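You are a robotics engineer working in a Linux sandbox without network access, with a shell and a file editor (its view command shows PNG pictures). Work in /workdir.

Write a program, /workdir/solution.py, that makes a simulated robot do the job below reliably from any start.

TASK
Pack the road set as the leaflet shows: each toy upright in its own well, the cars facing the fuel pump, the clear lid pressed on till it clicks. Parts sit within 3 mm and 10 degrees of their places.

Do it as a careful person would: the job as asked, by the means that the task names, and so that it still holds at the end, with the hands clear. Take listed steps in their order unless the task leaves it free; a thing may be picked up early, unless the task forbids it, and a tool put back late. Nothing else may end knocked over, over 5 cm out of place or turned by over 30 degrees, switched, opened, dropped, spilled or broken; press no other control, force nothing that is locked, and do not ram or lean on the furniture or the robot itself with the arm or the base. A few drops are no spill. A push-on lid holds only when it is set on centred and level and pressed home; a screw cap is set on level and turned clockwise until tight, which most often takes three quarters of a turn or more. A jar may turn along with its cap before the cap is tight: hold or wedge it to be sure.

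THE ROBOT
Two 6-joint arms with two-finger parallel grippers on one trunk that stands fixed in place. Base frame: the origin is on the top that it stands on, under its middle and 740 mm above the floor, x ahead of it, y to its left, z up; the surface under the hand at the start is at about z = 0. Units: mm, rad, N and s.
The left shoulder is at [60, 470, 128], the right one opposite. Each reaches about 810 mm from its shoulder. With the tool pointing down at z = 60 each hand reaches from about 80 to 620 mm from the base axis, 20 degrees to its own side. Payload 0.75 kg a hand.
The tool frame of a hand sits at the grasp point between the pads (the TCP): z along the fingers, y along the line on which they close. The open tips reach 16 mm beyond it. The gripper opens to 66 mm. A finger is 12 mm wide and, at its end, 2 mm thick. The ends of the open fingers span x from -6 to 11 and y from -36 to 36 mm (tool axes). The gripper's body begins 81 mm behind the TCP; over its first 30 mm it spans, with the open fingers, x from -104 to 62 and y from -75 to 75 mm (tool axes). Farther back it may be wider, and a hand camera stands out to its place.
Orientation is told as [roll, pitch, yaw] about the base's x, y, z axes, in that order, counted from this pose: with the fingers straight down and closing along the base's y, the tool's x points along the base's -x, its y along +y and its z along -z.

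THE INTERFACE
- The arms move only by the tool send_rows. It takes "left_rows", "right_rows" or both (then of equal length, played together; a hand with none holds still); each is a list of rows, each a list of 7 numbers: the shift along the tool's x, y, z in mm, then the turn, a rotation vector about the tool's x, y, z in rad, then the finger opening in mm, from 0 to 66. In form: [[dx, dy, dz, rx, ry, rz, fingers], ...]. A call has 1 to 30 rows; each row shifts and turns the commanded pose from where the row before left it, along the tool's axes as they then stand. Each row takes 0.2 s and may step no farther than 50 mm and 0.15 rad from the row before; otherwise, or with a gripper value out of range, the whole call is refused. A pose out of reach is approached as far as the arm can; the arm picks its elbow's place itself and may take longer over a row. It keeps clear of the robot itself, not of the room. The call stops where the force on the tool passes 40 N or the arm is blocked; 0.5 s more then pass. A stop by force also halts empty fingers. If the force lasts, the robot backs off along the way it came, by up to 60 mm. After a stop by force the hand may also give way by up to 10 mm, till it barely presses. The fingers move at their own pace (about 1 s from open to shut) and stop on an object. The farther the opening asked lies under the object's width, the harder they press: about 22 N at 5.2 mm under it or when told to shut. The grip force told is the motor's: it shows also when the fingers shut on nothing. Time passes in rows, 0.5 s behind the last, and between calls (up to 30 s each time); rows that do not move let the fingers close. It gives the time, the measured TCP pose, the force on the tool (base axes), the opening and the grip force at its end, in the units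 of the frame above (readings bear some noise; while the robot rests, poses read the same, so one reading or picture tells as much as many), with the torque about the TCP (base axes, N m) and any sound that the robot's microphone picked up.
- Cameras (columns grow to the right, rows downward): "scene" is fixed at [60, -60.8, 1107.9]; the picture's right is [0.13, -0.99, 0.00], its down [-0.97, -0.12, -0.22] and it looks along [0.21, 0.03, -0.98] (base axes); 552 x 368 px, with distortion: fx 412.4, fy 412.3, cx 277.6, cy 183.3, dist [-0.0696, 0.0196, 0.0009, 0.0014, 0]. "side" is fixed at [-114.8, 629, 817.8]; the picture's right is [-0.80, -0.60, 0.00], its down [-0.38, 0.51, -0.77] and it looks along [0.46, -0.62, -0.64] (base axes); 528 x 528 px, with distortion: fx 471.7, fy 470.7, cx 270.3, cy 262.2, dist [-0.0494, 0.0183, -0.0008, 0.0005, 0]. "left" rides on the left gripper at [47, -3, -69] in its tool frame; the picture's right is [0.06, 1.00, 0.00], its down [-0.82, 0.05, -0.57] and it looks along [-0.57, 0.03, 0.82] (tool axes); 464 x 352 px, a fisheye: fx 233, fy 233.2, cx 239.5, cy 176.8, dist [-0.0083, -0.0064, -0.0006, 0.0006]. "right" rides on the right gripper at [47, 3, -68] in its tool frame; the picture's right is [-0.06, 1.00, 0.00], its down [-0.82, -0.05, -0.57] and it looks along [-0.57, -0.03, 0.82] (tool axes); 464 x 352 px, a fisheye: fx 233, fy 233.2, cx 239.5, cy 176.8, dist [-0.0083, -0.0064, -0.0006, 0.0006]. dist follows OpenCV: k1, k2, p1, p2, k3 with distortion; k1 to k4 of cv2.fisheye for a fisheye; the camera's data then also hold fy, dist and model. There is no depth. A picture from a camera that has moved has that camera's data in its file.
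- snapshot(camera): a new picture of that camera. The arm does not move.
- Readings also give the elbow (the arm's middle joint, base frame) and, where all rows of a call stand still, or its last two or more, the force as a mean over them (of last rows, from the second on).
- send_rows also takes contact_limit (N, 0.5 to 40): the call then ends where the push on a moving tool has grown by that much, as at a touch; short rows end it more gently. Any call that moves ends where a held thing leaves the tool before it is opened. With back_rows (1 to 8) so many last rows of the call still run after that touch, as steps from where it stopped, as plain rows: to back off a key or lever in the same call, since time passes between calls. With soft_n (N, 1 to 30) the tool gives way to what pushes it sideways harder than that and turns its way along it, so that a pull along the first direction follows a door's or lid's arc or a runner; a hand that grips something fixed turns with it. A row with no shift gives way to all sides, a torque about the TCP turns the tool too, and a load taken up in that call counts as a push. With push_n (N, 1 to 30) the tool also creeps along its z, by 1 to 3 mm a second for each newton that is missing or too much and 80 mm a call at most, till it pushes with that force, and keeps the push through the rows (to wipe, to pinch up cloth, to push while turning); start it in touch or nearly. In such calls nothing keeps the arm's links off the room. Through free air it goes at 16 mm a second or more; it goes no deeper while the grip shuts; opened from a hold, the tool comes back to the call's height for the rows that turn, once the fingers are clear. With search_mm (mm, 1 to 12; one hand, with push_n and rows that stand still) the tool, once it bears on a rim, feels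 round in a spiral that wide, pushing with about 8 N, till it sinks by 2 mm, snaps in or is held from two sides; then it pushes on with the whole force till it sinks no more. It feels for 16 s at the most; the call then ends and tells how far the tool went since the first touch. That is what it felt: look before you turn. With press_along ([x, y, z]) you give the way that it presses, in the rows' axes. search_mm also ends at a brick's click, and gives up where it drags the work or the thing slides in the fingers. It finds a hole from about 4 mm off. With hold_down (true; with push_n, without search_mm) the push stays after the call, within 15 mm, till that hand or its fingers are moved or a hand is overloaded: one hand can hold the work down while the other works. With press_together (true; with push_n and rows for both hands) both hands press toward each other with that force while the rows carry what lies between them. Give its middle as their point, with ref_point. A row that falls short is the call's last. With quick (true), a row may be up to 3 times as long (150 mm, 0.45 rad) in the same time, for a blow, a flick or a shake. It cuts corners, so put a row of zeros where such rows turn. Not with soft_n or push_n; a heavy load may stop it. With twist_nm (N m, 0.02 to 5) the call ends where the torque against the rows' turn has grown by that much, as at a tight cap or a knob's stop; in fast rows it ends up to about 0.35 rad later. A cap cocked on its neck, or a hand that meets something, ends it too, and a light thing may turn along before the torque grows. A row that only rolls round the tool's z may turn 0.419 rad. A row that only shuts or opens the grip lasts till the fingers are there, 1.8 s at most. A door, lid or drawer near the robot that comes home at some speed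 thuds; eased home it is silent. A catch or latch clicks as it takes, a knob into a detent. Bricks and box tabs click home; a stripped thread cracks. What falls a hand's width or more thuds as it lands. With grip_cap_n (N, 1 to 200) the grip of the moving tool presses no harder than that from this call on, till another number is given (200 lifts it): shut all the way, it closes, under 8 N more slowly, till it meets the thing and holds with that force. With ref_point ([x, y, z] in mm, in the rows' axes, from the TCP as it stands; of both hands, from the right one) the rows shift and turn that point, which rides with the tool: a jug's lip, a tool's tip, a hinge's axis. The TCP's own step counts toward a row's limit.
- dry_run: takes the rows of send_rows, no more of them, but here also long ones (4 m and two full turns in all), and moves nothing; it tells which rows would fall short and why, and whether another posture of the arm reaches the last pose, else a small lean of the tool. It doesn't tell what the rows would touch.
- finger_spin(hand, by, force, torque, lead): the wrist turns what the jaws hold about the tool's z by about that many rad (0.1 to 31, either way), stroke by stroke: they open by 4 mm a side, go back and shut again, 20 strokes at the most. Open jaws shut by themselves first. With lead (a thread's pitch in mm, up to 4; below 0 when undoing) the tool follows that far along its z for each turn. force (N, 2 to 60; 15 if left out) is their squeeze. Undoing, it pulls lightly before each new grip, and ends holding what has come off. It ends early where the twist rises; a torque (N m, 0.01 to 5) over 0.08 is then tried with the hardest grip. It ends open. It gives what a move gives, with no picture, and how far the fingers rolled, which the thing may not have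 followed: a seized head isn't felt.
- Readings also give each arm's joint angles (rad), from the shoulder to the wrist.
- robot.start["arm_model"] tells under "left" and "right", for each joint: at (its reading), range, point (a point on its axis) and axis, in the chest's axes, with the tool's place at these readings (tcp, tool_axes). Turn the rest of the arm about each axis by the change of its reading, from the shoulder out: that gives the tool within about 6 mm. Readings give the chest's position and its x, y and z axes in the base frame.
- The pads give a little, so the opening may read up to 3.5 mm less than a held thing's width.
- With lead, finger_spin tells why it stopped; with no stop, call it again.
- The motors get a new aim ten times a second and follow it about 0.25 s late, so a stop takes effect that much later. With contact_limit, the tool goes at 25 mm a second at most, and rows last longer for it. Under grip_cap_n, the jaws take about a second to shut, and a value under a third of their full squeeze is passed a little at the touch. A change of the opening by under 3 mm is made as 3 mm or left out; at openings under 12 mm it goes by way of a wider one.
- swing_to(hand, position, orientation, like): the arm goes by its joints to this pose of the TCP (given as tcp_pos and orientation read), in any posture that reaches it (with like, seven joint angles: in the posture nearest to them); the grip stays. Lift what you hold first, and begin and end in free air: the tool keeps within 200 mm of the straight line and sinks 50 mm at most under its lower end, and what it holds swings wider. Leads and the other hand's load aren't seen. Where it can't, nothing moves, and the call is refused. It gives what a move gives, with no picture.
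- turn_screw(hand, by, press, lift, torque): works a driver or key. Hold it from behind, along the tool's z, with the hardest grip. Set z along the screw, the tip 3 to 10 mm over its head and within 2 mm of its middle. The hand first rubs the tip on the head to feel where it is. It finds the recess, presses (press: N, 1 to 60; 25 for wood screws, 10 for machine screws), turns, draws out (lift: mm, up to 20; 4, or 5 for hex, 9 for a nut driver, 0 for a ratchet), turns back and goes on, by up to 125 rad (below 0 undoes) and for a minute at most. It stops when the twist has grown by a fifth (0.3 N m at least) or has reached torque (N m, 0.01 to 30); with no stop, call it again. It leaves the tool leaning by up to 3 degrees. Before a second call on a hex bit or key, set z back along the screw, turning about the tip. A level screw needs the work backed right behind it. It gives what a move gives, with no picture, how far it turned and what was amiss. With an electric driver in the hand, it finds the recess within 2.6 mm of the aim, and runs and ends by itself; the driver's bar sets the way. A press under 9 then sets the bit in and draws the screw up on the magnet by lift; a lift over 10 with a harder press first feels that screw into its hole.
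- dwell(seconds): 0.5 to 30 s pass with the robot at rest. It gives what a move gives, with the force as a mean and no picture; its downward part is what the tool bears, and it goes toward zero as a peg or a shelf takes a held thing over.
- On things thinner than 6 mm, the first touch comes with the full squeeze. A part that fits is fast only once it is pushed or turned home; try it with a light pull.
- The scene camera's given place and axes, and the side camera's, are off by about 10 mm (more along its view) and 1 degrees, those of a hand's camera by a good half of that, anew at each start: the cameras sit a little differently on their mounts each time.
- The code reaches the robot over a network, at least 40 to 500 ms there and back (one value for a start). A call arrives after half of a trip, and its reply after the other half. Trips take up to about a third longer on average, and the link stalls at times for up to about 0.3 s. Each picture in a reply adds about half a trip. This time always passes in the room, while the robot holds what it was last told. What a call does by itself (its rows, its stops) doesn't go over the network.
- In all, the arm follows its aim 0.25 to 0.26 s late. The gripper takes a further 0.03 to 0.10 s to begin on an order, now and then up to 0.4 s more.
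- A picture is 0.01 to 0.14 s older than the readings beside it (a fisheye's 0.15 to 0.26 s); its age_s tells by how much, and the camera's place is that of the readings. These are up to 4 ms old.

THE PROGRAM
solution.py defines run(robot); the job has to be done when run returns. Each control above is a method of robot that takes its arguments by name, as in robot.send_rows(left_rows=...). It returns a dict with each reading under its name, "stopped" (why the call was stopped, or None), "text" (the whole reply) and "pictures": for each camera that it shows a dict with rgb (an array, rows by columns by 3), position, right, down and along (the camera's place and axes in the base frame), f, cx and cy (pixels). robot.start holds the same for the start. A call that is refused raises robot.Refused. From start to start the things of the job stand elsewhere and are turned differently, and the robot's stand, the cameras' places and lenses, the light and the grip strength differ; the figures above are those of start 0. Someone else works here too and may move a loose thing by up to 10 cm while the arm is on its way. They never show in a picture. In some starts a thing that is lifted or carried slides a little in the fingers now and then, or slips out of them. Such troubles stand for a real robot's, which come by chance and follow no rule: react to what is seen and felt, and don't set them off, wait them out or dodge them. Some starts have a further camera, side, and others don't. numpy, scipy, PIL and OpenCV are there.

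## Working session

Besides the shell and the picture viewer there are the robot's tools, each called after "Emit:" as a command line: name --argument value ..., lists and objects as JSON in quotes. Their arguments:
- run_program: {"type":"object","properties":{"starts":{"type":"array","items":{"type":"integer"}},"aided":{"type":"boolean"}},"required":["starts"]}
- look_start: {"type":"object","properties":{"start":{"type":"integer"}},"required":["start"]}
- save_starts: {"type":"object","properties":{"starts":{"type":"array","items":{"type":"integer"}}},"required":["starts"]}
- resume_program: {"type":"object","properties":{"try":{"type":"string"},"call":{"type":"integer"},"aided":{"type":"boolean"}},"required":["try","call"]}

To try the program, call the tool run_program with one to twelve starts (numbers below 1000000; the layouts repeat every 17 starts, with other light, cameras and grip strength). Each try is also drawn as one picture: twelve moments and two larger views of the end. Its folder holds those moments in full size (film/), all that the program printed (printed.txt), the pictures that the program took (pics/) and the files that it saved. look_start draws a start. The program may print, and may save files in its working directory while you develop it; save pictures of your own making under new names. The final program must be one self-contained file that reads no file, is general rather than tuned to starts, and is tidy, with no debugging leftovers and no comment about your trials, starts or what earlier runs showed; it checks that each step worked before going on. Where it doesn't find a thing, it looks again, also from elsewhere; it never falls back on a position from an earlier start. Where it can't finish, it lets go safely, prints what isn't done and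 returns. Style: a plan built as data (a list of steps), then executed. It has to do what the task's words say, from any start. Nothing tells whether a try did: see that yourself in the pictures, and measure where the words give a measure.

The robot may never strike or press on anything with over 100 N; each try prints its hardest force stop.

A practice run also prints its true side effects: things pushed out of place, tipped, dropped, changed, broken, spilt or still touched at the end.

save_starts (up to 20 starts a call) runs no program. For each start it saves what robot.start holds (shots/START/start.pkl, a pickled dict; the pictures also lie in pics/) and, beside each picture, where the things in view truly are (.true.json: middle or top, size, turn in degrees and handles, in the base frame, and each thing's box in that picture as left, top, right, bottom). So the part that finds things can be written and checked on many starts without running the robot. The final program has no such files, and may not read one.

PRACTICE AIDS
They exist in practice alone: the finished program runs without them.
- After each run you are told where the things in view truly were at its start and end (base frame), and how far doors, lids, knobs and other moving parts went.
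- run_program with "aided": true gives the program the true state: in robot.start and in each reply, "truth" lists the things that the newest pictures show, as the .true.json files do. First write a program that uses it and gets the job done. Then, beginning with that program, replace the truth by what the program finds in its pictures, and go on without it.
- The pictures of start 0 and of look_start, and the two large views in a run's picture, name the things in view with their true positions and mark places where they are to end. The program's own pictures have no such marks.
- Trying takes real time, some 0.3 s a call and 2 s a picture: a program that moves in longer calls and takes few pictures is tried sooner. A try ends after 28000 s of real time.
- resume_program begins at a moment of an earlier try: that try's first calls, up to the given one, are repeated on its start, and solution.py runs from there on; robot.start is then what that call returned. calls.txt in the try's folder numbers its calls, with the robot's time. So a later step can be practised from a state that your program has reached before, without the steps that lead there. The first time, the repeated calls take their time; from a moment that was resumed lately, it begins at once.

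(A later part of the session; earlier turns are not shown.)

```bash
cd /workdir && cat src/40_arm.py src/45_calibration.py src/50_world.py
```

```text
# ---------------------------------------------------------------- the arms

OPEN = 66.0
WRIST_TO_TOOL = np.array([[0.0, 0, 1], [0, 1, 0], [-1, 0, 0]])
JOINT_LOW = np.array([-2.9, -1.6, 0.55, -2.9, 0.2, -2.93])
JOINT_HIGH = np.array([2.9, 1.15, 3.0, 2.9, 2.13, 2.93])
# A joint rests SAG per N m of weight beyond its aim, and trails it by its friction.
SAG = np.array([0, 2.5, 2.1, 5.0, 3.0, 0]) * 1e-3
FRICTION = np.array([5.3, 3.3, 2.7, 2.0, 2.0, 4.3]) * 1e-3
FRICTION_PER_LOAD = np.array([0, 1.25, 1.2, 3.0, 3.0, 0]) * 1e-3
LINK_MASSES = np.array([0.79, 0.32, 0.41, 0.12, 0.85])


class Arm:
    """Kinematics, calibration and friction-compensated motion of one arm.

    Joint angles and poses are the true ones: what is read, plus the calibrated offsets."""

    def __init__(self, robot, name):
        self.robot, self.name = robot, name
        start = robot.start
        model = start["arm_model"][name]
        points = np.array(model["point"])
        self.side = 1 if points[0, 1] > 0 else -1
        self.shoulder = points[1] + start["chest position"]
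        self.upper, self.fore = np.linalg.norm(points[[3, 5]] - points[[1, 3]], axis=1)
        self.hand = np.linalg.norm(model["tcp"] - points[5])
        self.crank = np.arctan2((points[3] - points[1]) @ unit((points[5] - points[1]) * [1, 1, 0]),
                                points[3, 2] - points[1, 2]) - model["at"][1]
        self.offsets = np.zeros(6)
        self.white = self.held = self.grip = None
        self.reply = start
        self.opening = OPEN
        self.anchored = self.clicked = False
        self.aim = self.goal = self.joints
        self.trail = np.zeros(6)
        self.bias = np.zeros(6)
        first = start["pictures"].get(name) or robot.snapshot(camera=name)["pictures"][name]
        self.mount = self.read_mount = inv(self.pose) @ Picture(first).read

    # Kinematics.

    def links(self, q):
        """Elbow, wrist, tool pose and joint axes for joint angles (one set or a stack)."""
        q = np.asarray(q, float)
        waist = axis_turns(2, q[..., 0])
        elbow = self.shoulder + (waist @ axis_turns(1, q[..., 1] + self.crank))[..., 2] * self.upper
        fore = waist @ axis_turns(1, q[..., 1] + q[..., 2] - np.pi / 2)
        wrist = elbow + fore[..., 0] * self.fore
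        bent = fore @ axis_turns(0, q[..., 3]) @ axis_turns(1, q[..., 4])
        tool = frames(bent @ axis_turns(0, q[..., 5]) @ WRIST_TO_TOOL, wrist + bent[..., 0] * self.hand)
        return elbow, wrist, tool, [waist[..., 2], waist[..., 1], waist[..., 1], fore[..., 0], bent[..., 1], bent[..., 0]]

    def forward(self, q):
        return self.links(q)[2]

    def inverse(self, pose):
        """Joint angles for a tool pose (one or a stack), with the elbow up."""
        wrist = pose[..., :3, 3] - pose[..., :3, 2] * self.hand - self.shoulder
        out = np.hypot(wrist[..., 0], wrist[..., 1])
        far = np.hypot(out, wrist[..., 2])
        a, b = self.upper, self.fore
        waist = np.arctan2(wrist[..., 1], wrist[..., 0])
        at_shoulder = np.arccos(np.clip((a * a + far * far - b * b) / (2 * a * far), -1, 1))
        shoulder = np.arctan2(out, wrist[..., 2]) - at_shoulder - self.crank
        elbow = np.arccos(np.clip((far * far - a * a - b * b) / (2 * a * b), -1, 1)) + self.crank
        fore = axis_turns(2, waist) @ axis_turns(1, shoulder + elbow - np.pi / 2)
        rest = np.swapaxes(fore, -1, -2) @ pose[..., :3, :3] @ WRIST_TO_TOOL.T
        return np.stack([waist, shoulder, elbow, np.arctan2(rest[..., 1, 0], -rest[..., 2, 0]),
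                         np.arccos(np.clip(rest[..., 0, 0], -1, 1)), np.arctan2(rest[..., 0, 1], rest[..., 0, 2])], -1)

    def room(self, q):
        """How far the joints stay from their limits (rad); below 0 they are out of range."""
        read = q - self.offsets
        return np.minimum(read - JOINT_LOW, JOINT_HIGH - read).min(-1)

    def within_reach(self, pose, margin=0.05):
        """The pose, drawn toward the shoulder and lowered a little if the arm needs that."""
        inward = unit((self.shoulder - pose[:3, 3]) * [1, 1, 0]) - 0.3 * Z
        trials = np.array([shift(inward * way) @ pose for way in range(0, 130, 10)])
        return trials[np.minimum(self.room(self.inverse(trials)), margin).argmax()]

    def slack(self, q):
        """Each joint's sag under the arm's weight, and its friction (rad)."""
        elbow, wrist, tool, axes = self.links(q)
        pivots = [self.shoulder, self.shoulder, elbow, wrist, wrist, wrist]
        centres = np.array([self.shoulder + 0.7 * (elbow - self.shoulder), elbow + 0.35 * (wrist - elbow),
                            elbow + 0.84 * (wrist - elbow), wrist + 45 * tool[:3, 2], wrist + 95 * tool[:3, 2]])
        torque = np.zeros(6)
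        for j in range(1, 6):
            lever = LINK_MASSES[j - 1:] @ (centres[j - 1:] - pivots[j])
            torque[j] = -9.81e-3 * (axes[j][0] * lever[1] - axes[j][1] * lever[0])
        return SAG * torque, FRICTION + FRICTION_PER_LOAD * abs(torque)

    # Readings.

    @property
    def joints(self):
        turn = Rotation.from_euler("xyz", self.reply[f"{self.name}_orientation"]).as_matrix()
        return self.inverse(frame(turn, self.reply[f"{self.name}_tcp_pos"]) @ TOOL_DOWN) + self.offsets

    @property
    def pose(self):
        return self.forward(self.joints)

    @property
    def width(self):
        return self.reply[f"{self.name}_width"]

    def look(self):
        picture = Picture(self.robot.snapshot(camera=self.name)["pictures"][self.name])
        picture.arm, picture.opening, picture.white = self, self.width, self.white
        picture.joints, picture.pose = self.joints - self.offsets, self.pose @ self.mount
        return picture

    # Motion.

    def anchor(self):
        """Give the motors a known aim, right where the arm is."""
        self.goal, self.trail, self.bias = self.joints, np.zeros(6), np.zeros(6)
        self.aim = self.goal - self.offsets - self.slack(self.goal)[0]
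        pose = self.forward(self.aim)
        angles = Rotation.from_matrix((pose @ TOOL_DOWN)[:3, :3]).as_euler("xyz")
        self.reply = self.robot.swing_to(hand=self.name, position=pose[:3, 3].tolist(), orientation=angles.tolist(),
                                         like=self.reply[f"{self.name}_joint angles"])
        self.anchored = True

    def row_to(self, q):
        """The row that takes the joints to q, aiming ahead by their friction."""
        sag, friction = self.slack(q)
        self.trail = np.clip(self.trail + (q - self.goal) / 0.0015, -1, 1)
        aim = q - self.offsets - sag + self.trail * friction + self.bias
        row = difference(self.forward(self.aim), self.forward(aim)).tolist() + [float(self.opening)]
        self.goal, self.aim = q, aim
        return row

    def send(self, rows, **options):
        for first in range(0, len(rows), 30):
            self.reply = self.robot.send_rows(**{f"{self.name}_rows": rows[first:first + 30]}, **options)
            if self.held and self.held.name == "lid" and any(sound in str(self.reply.get("heard")) for sound in ("snap", "click")):
                self.clicked = True
            if self.reply["stopped"]:
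                self.goal, self.aim, self.anchored = self.joints, self.joints - self.offsets, False
                raise Stopped(f"the {self.name} arm was stopped: {self.reply['stopped']}")

    def run(self, path, speed=34.0, rest=0):
        """Move through joint positions at speed mm a row, then stand for some rows."""
        rows = []
        for q in path:
            start = self.goal
            poses = self.forward(np.linspace(start, q, 9))
            length = 8 * np.linalg.norm(np.diff(poses[:, :3, 3], axis=0), axis=1).max()
            turn = 8 * np.linalg.norm(rotvec(poses[:-1].transpose(0, 2, 1) @ poses[1:]), axis=1).max()
            count = int(np.ceil(max(length / speed, turn / min(0.115, speed / 120), 1e-6)))
            if count > 2:
                self.bias = self.bias * 0.5
            rows += [self.row_to(start + (q - start) * (i + 1) / count) for i in range(count)]
        self.send(rows + [[0.0] * 6 + [float(self.opening)]] * rest)

    def line(self, poses, step, start=None):
        """Joint positions along straight lines through the poses, from the start or else from the present goal."""
        path, start = [], self.forward(self.goal) if start is None else start
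        for pose in poses:
            change = difference(start, pose)
            count = int(np.ceil(max(np.linalg.norm(change[:3]) / step, np.linalg.norm(change[3:]) / min(0.1, step / 80), 1e-6)))
            path += [self.inverse(between(start, pose, (i + 1) / count)) for i in range(count)]
            start = pose
        return path

    def rise(self, height, **options):
        """Go straight up, and then a little toward the shoulder where the reach ends."""
        start = self.forward(self.goal)
        self.move(*(self.within_reach(shift(Z * height * part) @ start, 0) for part in (1 / 3, 2 / 3, 1)), **options)

    def move(self, *poses, speed=20.0, rest=0):
        """Move along straight lines through tool poses."""
        path = self.line(poses, speed * 0.98)
        if self.room(np.array(path)).min() < -0.05 or abs(np.diff([self.goal] + path, axis=0)).max() > 0.9:
            raise Trouble("a move is out of the arm's reach")
        self.run(path, speed, rest)

    def trim(self):
        """Make up, in the moves to come, for most of what the joints fall short now."""
        self.bias = self.bias + np.clip(self.goal - self.joints, -0.008, 0.008) * 0.7

    def set_fingers(self, opening, **options):
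        self.opening = float(np.clip(opening, 0, OPEN))
        self.send([[0.0] * 6 + [self.opening]] * 2, **options)


# ---------------------------------------------------------------- calibration on the base

OFFSET_SPREAD = np.array([0.03, 0.01, 0.015, 0.05, 0.05, 0.05])
MOUNT_SPREAD = np.array([6, 6, 6, 0.009, 0.009, 0.009])


def solve_calibration(sightings, fingers):
    """Fit joint offsets, camera mounts and the base's place to sightings of the base.

    A sighting is (picture, base in the camera's frame); fingers maps each arm to its tool's pose in
    the camera's frame. Gives {arm: (offsets, mount)}, the base's pose and each sighting's misfit (mm)."""
    arms = list(fingers)
    tips = np.array([TIP_NEAR + Y * OPEN / 2, TIP_NEAR - Y * OPEN / 2])
    guess = level_base(sightings[0][0].pose @ sightings[0][1])

    def unpack(v):
        fits = {arm: (part[:6] * OFFSET_SPREAD, arm.read_mount @ twist(part[6:] * MOUNT_SPREAD))
                for arm, part in zip(arms, v[3:].reshape(-1, 12))}
        return fits, guess @ frame(Z * v[2] / 100, [v[0], v[1], 0])

    def misfits(fits, base):
        cameras = [p.arm.forward(p.joints + fits[p.arm][0]) @ fits[p.arm][1] for p, _ in sightings]
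        return np.array([difference(base @ inv(seen), camera) for (_, seen), camera in zip(sightings, cameras)]) * [1, 1, 1, 300, 300, 400]

    def residuals(v):
        fits, base = unpack(v)
        rows = misfits(fits, base).ravel() / 0.5
        at_tips = [(apply(fits[arm][1] @ fingers[arm], tips) - tips).ravel() / 0.25 for arm in arms]
        return np.concatenate([rows / (1 + rows ** 2 / 16) ** 0.25, *at_tips, v[3:]])

    fits, base = unpack(least_squares(residuals, np.zeros(3 + 12 * len(arms)), method="lm").x)
    return fits, base, np.sqrt((misfits(fits, base) ** 2).mean(1))


# Where the right hand looks at the base from: offset from its middle, yaw, reach-out and lean (degrees).
CALIBRATION_VIEWS = [((-54, -150, 170), -60, -20, 10), ((-84, 0, 200), 20, 35, -20), ((6, -140, 175), 110, 35, -20),
                     ((-94, -160, 170), 150, -20, -20), ((-34, -130, 175), 130, 30, 20), ((-14, -50, 170), -160, -15, 20)]


def calibration_pose(arm, base, view):
    (x, y, z), yaw, reach_out, lean = view
    flip = -arm.side
    at = [min(base[0, 3], 365) + x, np.clip(base[1, 3] * flip, -60, 30) * flip + y * flip, z]
    return arm.within_reach(tool_pose(at, yaw * flip * DEG, reach_out * DEG, lean * flip * DEG))


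def parked(arm):
    return tool_pose([260, arm.side * 500, 270], 0)


# ---------------------------------------------------------------- the surroundings, free space and paths

def solid(*parts):
    return Shape([("grey", part) for part in parts], spacing=4)


TABLE = solid(box(1600, 1600, -60, 0))
MAT_SHAPE = Shape([("mat", box(320, 842, 0, MAT_TOP))], spacing=8)
LEAFLET_SHEET = Shape([("white", prism([(0, 0), (141, 264), (144, 262), (3, 0)], 420))], spacing=6)
LEAFLET_STAND = solid(prism([(0, 0), (141, 264), (170, 264), (170, 0)], 426))
POT = Shape([("white", lathe((40, 0), (50, 78))), ("green", lathe((26, 78), (28, 120), (10, 135), sides=6))], spacing=3)
PLANT = solid(lathe((42, 0), (53, 78), (48, 150), sides=12), lathe((42, 150), (42, 240), sides=8))
MAST = solid(lathe((58, 0), (58, 90), sides=10), lathe((31, 0), (31, 700), sides=8))
ARM_FOOT = solid(lathe((108, 0), (108, 45), (70, 100), (70, 190), sides=10))
UNEXPLORED = solid(box(600, 1200, 0, 115, 300), box(300, 1200, 0, 300, 670))
FLANGE_TOP = -4.6
BASE_BLOCK = solid(box(280, 170, -9, 0), box(290, 180, MAT_TOP - BASE_TOP, FLANGE_TOP),
                   *(box(282, 4, -9, 5.4, y=y) for y in (-84, 84)), *(box(4, 172, -9, 5.4, x=x) for x in (-139, 139)))
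# The clear lid is known by its handle.
LID_HEIGHT, HANDLE_WIDTH = 59.5, 13.7
HANDLE = Shape([("blue", rounded_box(89.7, HANDLE_WIDTH, LID_HEIGHT, LID_HEIGHT + 19.7, 2.8))])
LID_BULK = solid(box(290, 180, 0, LID_HEIGHT), *HANDLE.parts)

FINGER_SKIN = solid(FINGER_BLADE, FINGER_ROOT).skin(6.5)
BODY_SKIN = solid(box(60, 152, -113, -79), box(28, 26, -88, -58, 50), box(74, 92, -235, -111),
                  prism([(-108, -100), (-72, -88), (-25, -98), (-25, -152), (-102, -152)], 56)).skin(15)
LINK_RADIUS = 42.0


def finger_points(opening):
    finger = FINGER_SKIN + Y * opening / 2
    return np.vstack([finger, finger * MIRROR])


def hand_points(opening):
    return np.vstack([finger_points(opening), BODY_SKIN])


def distances(points, things, far):
    """Each point's distance from the things, up to far."""
    flat = points.reshape(-1, 3)
    free = np.full(len(flat), float(far))
    columns = np.ascontiguousarray(flat.T)
    for thing in things:
        corners = apply(thing.pose, thing.shape.corners)
        near = np.flatnonzero(columns[2] < corners[:, 2].max() + far)
        for axis in (1, 0):
            values = columns[axis, near]
            near = near[(values > corners[:, axis].min() - far) & (values < corners[:, axis].max() + far)]
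        if len(near):
            free[near] = np.minimum(free[near], thing.shape.distances(apply(inv(thing.pose), flat[near])).min(1))
    return free.reshape(points.shape[:-1])


def clearance(arm, q, points, things, far=20.0):
    """For a stack of joint positions, the least room that the forearm and the tool's points have."""
    elbow, wrist, tool, _ = arm.links(q)
    forearm = wrist[:, None] + (elbow - wrist)[:, None] * np.linspace(0, 1, 7)[:, None]
    return np.minimum(distances(apply(tool, points), things, far).min(1),
                      distances(forearm, things, far + LINK_RADIUS).min(1) - LINK_RADIUS)


def route(arm, goal, points, things):
    """Joint positions that lead from where the arm is to the goal with room to spare."""
    def tight(path):
        steps = np.vstack([np.linspace(a, b, 2 + int((abs(b - a) * [30, 30, 25, 14, 14, 9]).max()))
                           for a, b in zip(path, path[1:])])
        return clearance(arm, steps, points, things).min() < needed

    start = arm.goal
    needed = min(16, clearance(arm, np.array([start, goal]), points, things).min() - 2)
    detours = [[]] + [[(start + goal) / 2 + [0, -lift, 0, 0, 0, 0]] for lift in (0.04, 0.1)]
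    for rise in (25, 55, 100):
        detours.append([arm.inverse(shift(Z * rise) @ arm.forward(q)) for q in (start, goal)])
    random = np.random.default_rng(0)
    for spread in np.linspace(0.15, 0.7, 200):
        detours.append([start + (goal - start) * part + random.normal(0, spread, 6) * [0.6, 0.5, 0.5, 0.3, 0.5, 1]
                        - [0, 0.1, 0, 0, 0, 0] for part in ((0.5,) if spread < 0.4 else (0.2, 0.8))])
    for detour in detours:
        if all(arm.room(q) > 0 for q in detour) and not tight([start, *detour, goal]):
            return [*detour, goal]
    raise Trouble(f"there is no free path for the {arm.name} arm")


class World:
    """What is known to stand on the table."""

    def __init__(self, arms):
        self.table = Thing("table", TABLE, np.eye(4))
        self.robot_parts = [Thing("mast", MAST, np.eye(4))]
        self.robot_parts += [Thing("arm foot", ARM_FOOT, shift(arm.shoulder * [1, 1, 0])) for arm in arms]
        self.fixtures = self.robot_parts[:]
        self.unexplored = Thing("unexplored space", UNEXPLORED, np.eye(4))
        self.toys = []
        self.base = self.lid = self.lid_place = self.mat = None

    @property
    def floors(self):
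        return [thing for thing in (self.table, self.mat, self.base) if thing]

    def obstacles(self, *without):
        lid = [Thing("lid", LID_BULK, self.lid.pose)] if self.lid and self.lid not in without else []
        return [thing for thing in self.fixtures + self.toys + lid + [self.unexplored] if thing and thing not in without]

    def floor_levels(self, points):
        """The height of the table, the mat or the base's top under each point."""
        levels = np.zeros(len(points))
        for thing, level in ((self.mat, MAT_TOP), (self.base, BASE_TOP)):
            if thing:
                levels[(abs(apply(inv(thing.pose), points)[:, :2]) < thing.shape.corners[:, :2].max(0)).all(1)] = level
        return levels

    def has_room_for(self, toy):
        """Whether a toy could really be where it seems to be."""
        floor = self.floor_levels(toy.centre[None])[0]
        lowest = apply(toy.pose, toy.shape.corners)[:, 2].min()
        apart = all(np.linalg.norm(toy.centre - other.centre) > 15 for other in self.toys)
        return apart and -WELL_DEPTH - 5 < lowest - floor < 25 and lowest > -5

    def right_way_up(self, toy):
        """The toy's pose. A drum's ends look alike: one that lies beside the mat has tipped off it, top outward."""
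        outward = unit((apply(inv(self.mat.pose), toy.centre) / MAT_SHAPE.corners.max(0) * [1, 1, 0]) ** 9)
        if toy.name == "drum" and toy.pose[:3, 2] @ (2 * Z + outward) < 0:
            return turned(toy.pose, toy.pose[:3, 0] * np.pi, toy.centre)
        return toy.pose

    def empty_wells(self):
        return [well for well in WELLS if all(toy.well is not well for toy in self.toys)]

    def well_under(self, toy):
        """The free well of its kind in which a toy sits, if any."""
        for well in self.empty_wells():
            if well.toy == toy.name:
                miss = min((difference(self.base.pose @ well.seat @ turn, toy.pose) for turn in toy.shape.alike),
                           key=lambda miss: np.linalg.norm(miss[3:]))
                if np.linalg.norm(miss[:3]) < 3.5 and np.linalg.norm(miss[3:5 if toy.name == "drum" else 6]) < 9 * DEG:
                    return well
        return None

    def move_base(self, pose):
        self.base.pose = level_base(pose)
        for toy in self.toys:
            if toy.well:
                toy.pose = self.base.pose @ toy.well.seat

    def missing(self):
        """The names of the toys whose place is not known, in the order in which to look for them."""
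        known = [toy.name for toy in self.toys]
        return [name for name in KINDS for _ in range(sum(well.toy == name for well in WELLS) - known.count(name))]
```

```bash
cd /workdir && cat src/55_search.py src/60_planner.py
```

```text
# ---------------------------------------------------------------- finding things in pictures

FREE = np.array([0.1, 0.1, 0.1, 3, 3, 3])
LEVEL = np.array([0.1, 0.1, 2, 300, 300, 3])
ON_TABLE = np.array([0.01, 0.01, 50, 1e4, 1e4, 3])
FAINT, SURE = 0.2, 0.34


def table_grid(xs, ys, zs):
    return np.stack(np.meshgrid(xs, ys, zs, indexing="ij"), -1).reshape(-1, 3).astype(np.float32)


def climb(shape, poses, views, spread, chains=(96, 32, 12, 6, 3, 2, 1)):
    """Improve poses on the colour score by random steps, dropping the worse ones as it goes.

    spread: the first steps' size along and about the base frame's axes."""
    random = np.random.default_rng(0)
    poses = np.array(poses)
    for done, count in enumerate(chains):
        poses = poses[:count if done else None]
        steps = random.normal(size=(len(poses), max(int(160 / len(poses) ** 0.65), 3), 6)) * spread * 0.72 ** done
        steps[:, 0] = 0
        turns = Rotation.from_rotvec(steps[..., 3:].reshape(-1, 3)).as_matrix().reshape(steps.shape[:2] + (3, 3))
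        turns = turns @ poses[:, None, :3, :3]
        trials = frames(turns, apply(poses, shape.centre[None]) + steps[..., :3] - turns @ shape.centre)
        scores = shape.score(trials.reshape(-1, 4, 4), views)[0].reshape(len(poses), -1)
        poses = trials[np.arange(len(poses)), scores.argmax(1)][np.argsort(-scores.max(1))]
    return poses[0]


def refine(shape, pose, views, firmness, reaches=(4, 3, 2, 2), expected=None, axes=None):
    """Fit a pose to the outline in the views; gives it with the share of the outline that was found.

    firmness: how it is held to the expected pose along and about the axes (pixels per mm and rad);
    these are the base frame's, at the shape's centre, unless others are given."""
    expected = pose if expected is None else expected
    axes = shift(apply(expected, shape.centre)) if axes is None else axes

    def prior(trial):
        return difference(axes, trial @ inv(expected) @ axes) * firmness

    for reach in reaches:
        matches = [shape.match(view, pose, reach) for view in views]
        pose = align(pose, matches, max(reach / 4, 0.5), prior)
    support = np.concatenate([m.weights / (1 + m.misses(pose) ** 2) for m in matches])
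    return pose, support.sum() / (len(support) + 12)


def agreement(shape, pose, views):
    """How well the colours in the views fit (-1 to 1), and how many whole views of the shape they amount to."""
    (confirmed,), (visible,) = shape.score(pose[None], views)
    return confirmed / (visible + 20), visible / (np.linalg.norm(shape.surface[1], axis=1).sum() / 4)


def shown(toy, view):
    """The share of a toy that a view could show, if the view is close enough."""
    close = np.linalg.norm(toy.centre - view.picture.pose[:3, 3]) < 300
    return close * sample(view.mask, view.picture.pixels(apply(toy.pose, toy.shape.cover))).mean()


def without_things(picture, things, margin=1):
    """The picture's usable pixels, less those that show the things."""
    to_camera = inv(picture.pose)
    return picture.clear * picture.hull_mask([apply(to_camera @ t.pose, part) for t in things for part in t.shape.parts], margin)


def views_of(world, kind, point, pictures, itself=None, count=5):
    """The pictures that show a toy's place best, each masked where other things hide it or look like it."""
    around = point + sphere_points(20) * kind.radius * 0.7
    on_base = world.floor_levels(point[None])[0] == BASE_TOP
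    others = [thing for thing in world.fixtures + world.toys + [world.base] * (not on_base) if thing is not itself]
    ranked = []
    for picture in pictures:
        eye, pixels = picture.pose[:3, 3], picture.pixels(around)
        if sample(picture.clear, pixels).mean() > 0.2:
            distance = np.linalg.norm(point - eye)
            hiding = [thing for thing in others if thing.shape.colour == kind.colour
                      or np.linalg.norm(apply(thing.pose, thing.shape.corners).mean(0) - eye) < distance]
            view = View(picture, without_things(picture, hiding), BASE_TOP + 0.5 if on_base else -np.inf)
            ranked.append((sample(view.mask, pixels).mean() / distance, view))
    ranked.sort(key=lambda entry: -entry[0])
    return [view for worth, view in ranked[:count] if worth > 0.25 * ranked[0][0]]


def colour_peaks(colour, pictures, things, grid, count):
    """The grid points at which the pictures agree best on a colour, apart from the known things."""
    votes, weights = np.zeros((2, len(grid)))
    for picture in pictures:
        mask = without_things(picture, things, 2)
        layers = cv2.blur(np.dstack([picture.evidence[..., colour] * mask + mask, mask]), (3, 3))
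        seen = apply(inv(picture.pose).astype(np.float32), grid)
        found = sample(layers, picture.project(seen)).T * np.minimum(200 / np.linalg.norm(seen, axis=1), 1) ** 2
        votes, weights = votes + found[0], weights + found[1]
    votes = votes / (weights + 0.6)
    found = []
    while len(found) < count and votes.max() > 0.3:
        point = grid[votes.argmax()].astype(float)
        votes[np.linalg.norm(grid - point, axis=1) < 24] = 0
        if distances(point[None], things, 5)[0] > 0:
            found.append(point)
    return found


def judge(kind, pose, views, firmness, **options):
    """Refine a toy's pose; gives it with a merit that is over SURE where the toy is really there."""
    pose, support = refine(kind, pose, views, firmness, **options)
    return pose, support + 0.35 * agreement(kind, pose, views)[0]


def place_toy(world, kind, point, views):
    """The best pose for a toy near a point, level on a floor or leaning, and its merit."""
    floors = set(world.floor_levels(point + sphere_points(12) * 25))
    floors |= {BASE_TOP - WELL_DEPTH} if BASE_TOP in floors else set()
    found = []
    for number, rest in enumerate(kind.rests):
        yaws = np.arange(0, 2 * np.pi / (1 if number else kind.turns) - 0.01, 20 * DEG)
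        seeds = [frame(Z * yaw, [*point[:2], floor]) @ rest for floor in floors for yaw in yaws]
        found.append(judge(kind, climb(kind, seeds, views, [8, 8, 0, 0, 0, 0.2], (40, 12, 5, 2, 1, 1)), views, LEVEL))
    level = max(found, key=lambda fit: fit[1])
    turns = Rotation.random(50, random_state=0).as_matrix()
    seeds = [level[0]] * 10 + list(frames(turns, point - turns @ kind.centre))
    leaning = judge(kind, climb(kind, seeds, views, [5, 5, 5, 0.25, 0.25, 0.25]), views, FREE)
    return leaning if leaning[1] > level[1] + 0.06 else level


def find_toys(world, pictures, grid, ignored=()):
    """Add to the world those of the missing toys that the pictures show, apart from the ignored things."""
    for name in world.missing():
        kind, best, best_merit = KINDS[name], None, SURE
        for point in colour_peaks(kind.colour, pictures, [*world.fixtures, *world.toys, *ignored], grid, 5):
            views = views_of(world, kind, point, pictures)
            if views and best_merit < SURE + 0.16:
                pose, merit = place_toy(world, kind, point, views)
                toy = Thing(name, kind, pose)
                if merit > best_merit and world.has_room_for(toy) and agreement(kind, pose, views)[1] > 1.2:
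                    best, best_merit = toy, merit
        if best:
            best.merit = best_merit  #DEV
            best.pose = world.right_way_up(best)
            world.toys.append(best)


def footprint_match(pictures, world, bulk, grid):
    """The grid point at which a thing's footprint best fits where no picture shows the table's wood."""
    cell = grid[0, 1, 1] - grid[0, 0, 1]
    wood, looks = np.moveaxis(sum(sample(np.dstack([(p.evidence[..., WOOD] > -0.5) * p.clear, p.clear]), p.pixels(grid))
                                  for p in pictures), 2, 0)
    hidden = (1 - 2 * np.minimum(wood / np.maximum(0.3 * looks, 0.5), 1)) * np.minimum(looks, 1)
    hidden[distances(grid + 4 * Z, world.fixtures + world.floors[1:], 20) < 8] = 0
    span = np.ceil(abs(bulk.corners[:, :2]).max(0) / cell).astype(int) + 5
    around = table_grid(*(np.arange(-n, n + 1) * cell for n in span), [4]).reshape(*(2 * span + 1), 3)
    inside = (bulk.distances(around).min(2) < 0).astype(np.uint8)
    border = cv2.morphologyEx(inside, cv2.MORPH_GRADIENT, np.ones((9, 9)))
    match = cv2.filter2D(hidden, -1, border * (2.0 * inside - 1), borderType=cv2.BORDER_CONSTANT)
    return grid.reshape(-1, 3)[match.argmax()]


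def find_scenery(world, pictures):
    """Find the mat, the leaflet and the plant; tells whether all of them showed."""
    def fit(looks, place):
        views = [View(picture, without_things(picture, world.fixtures + [world.base])) for picture in pictures]
        pose = climb(looks, [shift(place)] * 6, views, [20, 20, 0, 0, 0, 0]) if looks is POT else shift(place)
        pose, support = refine(looks, pose, views, ON_TABLE, (8, 6, 4, 3, 2))
        supports.append(support)
        return pose

    supports, world.fixtures = [], world.robot_parts[:]
    grid = table_grid(range(40, 760, 4), range(-640, 640, 4), [0]).reshape(180, 320, 3)
    world.mat = Thing("mat", MAT_SHAPE, fit(MAT_SHAPE, footprint_match(pictures, world, MAT_SHAPE, grid)))
    behind = grid[grid[:, 0, 0] > world.mat.pose[0, 3] + 140]
    leaflet = fit(LEAFLET_SHEET, footprint_match(pictures, world, LEAFLET_STAND, behind))
    world.fixtures.append(Thing("leaflet", LEAFLET_STAND, leaflet))
    for leaves in colour_peaks(GREEN, pictures, world.fixtures, behind.reshape(-1, 3) + np.float32([0, 0, 110]), 1):
        world.fixtures.append(Thing("plant", PLANT, fit(POT, leaves * [1, 1, 0])))
    return len(supports) == 3 and min(supports) > 0.25


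def find_lid(world, pictures, grid):
    """The lid, standing on the mat or lying askew, as its handle shows it; None if it does not show."""
    known = world.fixtures + world.toys
    for point in colour_peaks(HANDLE.colour, pictures, known, grid, 3):
        views = views_of(world, HANDLE, point, pictures, world.base)
        if views:
            turns = [frame(Z * yaw) @ shift(-HANDLE.centre) for yaw in np.arange(0, np.pi, 10 * DEG)]
            seeds = [shift(*point[:2], MAT_TOP + HANDLE.centre[2]) @ turn for turn in turns]
            level = judge(HANDLE, climb(HANDLE, seeds, views, [15, 15, 0, 0, 0, 0.1]), views, LEVEL, reaches=(6, 4, 3, 2, 2))
            seeds = [shift(point) @ turn for turn in turns]
            askew = judge(HANDLE, climb(HANDLE, seeds, views, [12, 12, 10, 0.15, 0.15, 0.1]), views, FREE, reaches=(6, 4, 3, 2, 2))
            pose, merit = askew if askew[1] > level[1] + 0.1 else level
            note("lid", pose=pose, merits=(level[1], askew[1]), views=len(views))  #DEV
            if merit > SURE + 0.3 and agreement(HANDLE, pose, views)[1] > 1.2:
                return Thing("lid", HANDLE, pose)
    return None
# ---------------------------------------------------------------- choosing grasps and transfers

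CONTACT = np.array([3.5, 0, 14.0])
STEEPEST = 66 * DEG
PICK_GAP, RELEASE_GAP = 12.0, 8.0
TRANSFER_COST = 3.0


@cache
def grasps_of(kind):
    """The tool's poses in the toy's frame with which the fingertips can pinch it, their widths and demerits."""
    poses, widths, demerits = [], [], []
    for (point, axis, width, demerit), side, pitch in itertools.product(kind.pinches, (1, -1), np.arange(0, 360, 7.5) * DEG):
        y = axis * side
        z = np.cross(y, Z) * np.sin(pitch) - Z * np.cos(pitch)
        pose = frame(np.c_[np.cross(y, z), y, z], point) @ shift(-CONTACT)
        if kind.distances(apply(pose, finger_points(width + 4))).min() > 0:
            poses.append(pose), widths.append(width), demerits.append(demerit)
    return np.array(poses), np.array(widths), np.array(demerits)


def finger_sweep(opening, ups):
    """The fingers' points in the tool's frame on their way straight down, for each direction of up."""
    rises = np.array([0, 9, 19, 30])[:, None, None] * ups[:, None, None]
    return (finger_points(min(opening, OPEN)) + rises).reshape(len(ups), -1, 3)


def hand_costs(world, arm, tools, width, gap, toy):
    """How awkward each tool pose is for taking or leaving a toy; infinite where it cannot be done."""
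    costs = np.full(len(tools), np.inf)
    q = arm.inverse(tools)
    room = np.minimum(arm.room(q), arm.room(arm.inverse(shift(Z * 55) @ tools)) + 0.04)
    chosen = np.flatnonzero(room > 0.06)
    if len(chosen):
        tools, q = tools[chosen], q[chosen]
        fingers = apply(tools, finger_sweep(width + gap, tools[:, 2, :3]))
        others = world.obstacles(toy)
        beside = np.minimum(distances(fingers, others, 12).min(1), clearance(arm, q, BODY_SKIN, others + world.floors, 15) - 3)
        below = distances(fingers[:, :2 * len(FINGER_SKIN)], world.floors, 8).min(1)
        tilt = np.arccos(np.clip(-tools[:, 2, 2], -1, 1))
        cost = (tilt / 0.7) ** 2 + (0.1 / room[chosen]) ** 2 + (4 / beside) ** 2 + (2 / below) ** 2
        costs[chosen] = np.where((beside > 1.8) & (below > 0.9), cost, np.inf)
    return costs


def stance_costs(world, arm, toy, poses, gap):
    """For toy poses that differ only in place and yaw: each grasp's cost, and the look-alike pose that it is best for."""
    kind = toy.shape
    grasps, widths, _ = grasps_of(kind)
    alike = poses[:, None] @ kind.alike
    tools = alike[:, :, None] @ grasps
    costs = np.full(tools.shape[:3], np.inf)
    for width in set(widths):
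        turns, numbers = np.nonzero((tools[0, :, :, 2, 2] < -np.cos(STEEPEST)) & (abs(tools[0, :, :, 2, 1]) < 0.6) & (widths == width))
        if len(turns):
            sweep = apply(grasps[numbers], finger_sweep(width + gap, tools[0, turns, numbers, 2, :3]))
            free = np.array([kind.distances(points).min() > 1 for points in sweep])
            turns, numbers = turns[free], numbers[free]
            for i in range(len(poses)):
                costs[i, turns, numbers] = hand_costs(world, arm, tools[i, turns, numbers], width, gap, toy)
    return costs.min(1), alike[np.arange(len(poses))[:, None], costs.argmin(1)]


def free_spots(world, toy):
    """Level places with room around them: two that both arms reach, and one in easy reach of each arm."""
    grid = table_grid(range(100, 440, 10), range(-420, 250, 10), [0]).astype(float)
    rings = [world.floor_levels(grid + np.array([np.cos(a), np.sin(a), 0]) * (toy.shape.radius + 4)) for a in np.arange(8) * np.pi / 4]
    grid[:, 2] = rings[0]
    room = distances(grid + 12 * Z, world.obstacles(toy) + [world.base], 90)
    room[np.ptp(rings, axis=0) > 0] = 0
    spots = []
    for zone in (abs(grid[:, 1]) < 90, abs(grid[:, 1]) < 130, (grid[:, 1] < -150) & (grid[:, 0] > 220), grid[:, 1] > 130):
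        best = np.argmax(room * zone - 0.03 * np.hypot(grid[:, 0] - 260, grid[:, 1] + 100))
        if room[best] * zone[best] > toy.shape.radius + 4:
            spots.append(grid[best])
            room[np.linalg.norm(grid - grid[best], axis=1) < 60] = 0
    return spots[:3]


def staging_poses(world, toy, rest):
    turns = toy.shape.turns if rest is toy.shape.rests[0] else 1
    yaws = np.arange(0, 2 * np.pi / turns - 0.01, 30 * DEG)
    return np.array([frame(Z * yaw, spot) @ rest for spot in free_spots(world, toy) for yaw in yaws])


@dataclass
class Transfer:
    """One pick and place: the arm takes the toy (posed as source) by the grasp and leaves it posed as target."""
    toy: Thing
    arm: Arm
    grasp: np.ndarray
    width: float
    source: np.ndarray
    target: np.ndarray
    well: Well
    cost: float


def plan_transfer(world, arms, toy, well, rests):
    """The first transfer of the cheapest way into the well; on the way the toy may be set down in the given rests."""
    grasps, widths, demerits = grasps_of(toy.shape)
    groups = [(toy.pose[None], PICK_GAP, 0), ((world.base.pose @ well.seat)[None], RELEASE_GAP, 0)]
    groups += [(staging_poses(world, toy, rest), PICK_GAP, 2 * (number > 0)) for number, rest in enumerate(rests)]
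    groups = [group for group in groups if len(group[0])]
    stances = [[stance_costs(world, arm, toy, poses, gap) for poses, gap, _ in groups] for arm in arms]
    costs, poses = (np.array([np.concatenate([stance[i] for stance in row]) for row in stances]) for i in (0, 1))
    costs[:, 1] *= 2
    extra = np.concatenate([[demerit] * len(group) for group, _, demerit in groups])
    to_go = np.full(len(extra), np.inf)
    to_go[1] = 0
    for _ in range(4):
        onward = (costs + (to_go + extra)[:, None])[:, 1:]
        totals = TRANSFER_COST + demerits + costs + onward.min(1, keepdims=True)
        to_go = totals.min((0, 2))
        to_go[1] = 0
    arm, grasp = np.unravel_index(totals[:, 0].argmin(), totals[:, 0].shape)
    target = 1 + onward[arm, :, grasp].argmin()
    return Transfer(toy, arms[arm], grasps[grasp], widths[grasp], poses[arm, 0, grasp], poses[arm, target, grasp],
                    well if target == 1 else None, to_go[0])


def best_transfer(world, arms, toys, well):
    """The best next transfer among toys of one kind; it tries set-downs only where the direct way is awkward."""
    rests = toys[0].shape.rests
    for allowed, good_enough in (([], 8), (rests[:1], 16), (rests, np.inf)):
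        best = min((plan_transfer(world, arms, toy, well, allowed) for toy in toys), key=lambda transfer: transfer.cost)
        if best.cost < good_enough:
            return best
    return None


def best_set_down(world, arm):
    """The best pose in which the arm can leave its toy on the table with the grip that it has."""
    toy, found = arm.held, []
    for number, rest in enumerate(toy.shape.rests):
        poses = (staging_poses(world, toy, rest).reshape(-1, 1, 4, 4) @ toy.shape.alike).reshape(-1, 4, 4)
        tools = poses @ inv(arm.grip)
        costs = hand_costs(world, arm, tools, arm.width, PICK_GAP, toy) + 5 * (number > 0) + 9 * tools[:, 2, 1] ** 2
        found += zip(costs, poses)
    cost, pose = min(found, key=lambda entry: entry[0], default=(np.inf, None))
    if np.isinf(cost):
        raise Trouble(f"there is no room to set the {toy.name} down")
    return pose


# A toy enters its well tipped toward one corner, slides into that corner and is stood up there.
# Each row: mm toward the corner, mm across, the corner's depth under the rim, the share of the tilt.
ENTRY = np.array([(-3, 0, -12, 1), (-3, 0, -1, 1), (-3, 1.2, 1.5, 1), (-2.5, -1.5, 3, 1), (-1, 1.5, 3.5, 1), (0.5, -1.2, 4, 1),
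                  (2, 0, 4, 1), (2, 0, 4.5, 0.5), (2, 0, 5, 0), (1.2, 1.2, 6, 0), (0.8, -1.2, 7.5, 0), (0, 0, 8.5, 0)])
ENTRY_RISE = 5.8


def entry_paths(well, tilt):
    """For each corner (or side of a round well), the toy's poses in the base's frame on its way in."""
    half = np.array([well.length, well.width or well.length, 1]) / 2
    wheels = 2.0 * well.toy.endswith("car")
    for angle in np.arange(45, 405, 90 if well.width else 45) * DEG:
        way = np.array([np.cos(angle), np.sin(angle), 0])
        lead = np.sign(way) if well.width else way
        turn = np.cross(Z, lead * (ENTRY_RISE + wheels * Y + 1.2 * (not well.width)) / (2 * half)) * tilt
        yield np.array([shift(well.x, well.y, 0) @ shift(lead * along + np.cross(Z, way) * across)
                        @ turned(shift(-Z * (depth + wheels * (depth > 0))), turn * share, lead * half)
                        for along, across, depth, share in ENTRY])


def best_entries(world, arm, well, turn):
    """The ways into the well that the arm and the neighbours allow, the roomiest first."""
    toy, found = arm.held, []
    hand = hand_points(arm.width)
    load = np.vstack([hand, apply(arm.grip, toy.shape.cover)])
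    for tilt in (1, 0.6, 0):
        for path in entry_paths(well, tilt):
            tools = world.base.pose @ path @ turn @ inv(arm.grip)
            q = arm.inverse(np.vstack([[shift(Z * height) @ tools[0] for height in (30, 15)], tools]))
            room = arm.room(q).min()
            beside = min(clearance(arm, q, load, world.obstacles(toy), 10).min(), clearance(arm, q, hand, world.floors, 10).min() + 2)
            if room > -0.02 and beside > 1:
                found.append(((4 / beside) ** 2 + (0.08 / (room + 0.06)) ** 2 + 4 * (1 - tilt), path @ turn))
    if not found:
        raise Trouble(f"there is no way into the well for the {toy.name}")
    return [path for _, path in sorted(found, key=lambda entry: entry[0])]


# The height of the lid's lower edge: over the table while it is carried, and over the base's top once it rests there.
LID_CARRY, LID_REST = 86.0, -3.0
# The lid circles a little on its way down, to find the lead-in of the base's wall (mm from its rest).
LID_ENTRY = np.array([(0, 0, 7), (1.8, 0, 6), (0, 1.8, 5.5), (-1.8, 0, 5), (0, -1.8, 4.5), (0, 0, 3), (0, 0, -2)])


def lid_path(source, target):
    """The lid's poses on its way up, over the toys' heads and down."""
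    up, down = (shift(Z * max(LID_CARRY - apply(end, LID_BULK.corners)[:, 2].min(), 0)) @ end for end in (source, target))
    return np.array([source, *(between(up, down, part) for part in np.linspace(0, 1, 9)), target])


def best_lid_transfer(world, arms, target):
    """The easiest way to take the lid by its handle and bring it to a pose, either way round."""
    found = []
    for arm, pitch, first, second in itertools.product(arms, np.arange(-40, 41, 10) * DEG, (0, np.pi), (0, np.pi)):
        grasp = frame(Y * pitch, Z * (LID_HEIGHT + 6 + 3 * abs(pitch))) @ TOOL_DOWN @ shift(-CONTACT)
        path = lid_path(world.lid.pose @ frame(Z * first), target @ frame(Z * second))
        q = arm.inverse(path @ grasp)
        room = arm.room(q).min()
        if room > 0.03 and abs(np.diff(q, axis=0)).max() < 0.8:
            beside = clearance(arm, q, hand_points(HANDLE_WIDTH + PICK_GAP), world.obstacles(world.lid)).min()
            cost = (pitch / 0.5) ** 2 + (0.15 / room) ** 2 + np.linalg.norm(difference(path[0], path[-1])[3:]) / 2
            if beside > 3:
                found.append(Transfer(world.lid, arm, grasp, HANDLE_WIDTH, path[0], path[-1], None, cost))
    if not found:
        raise Trouble("there is no way to bring the lid to the base")
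    return min(found, key=lambda transfer: transfer.cost)
```

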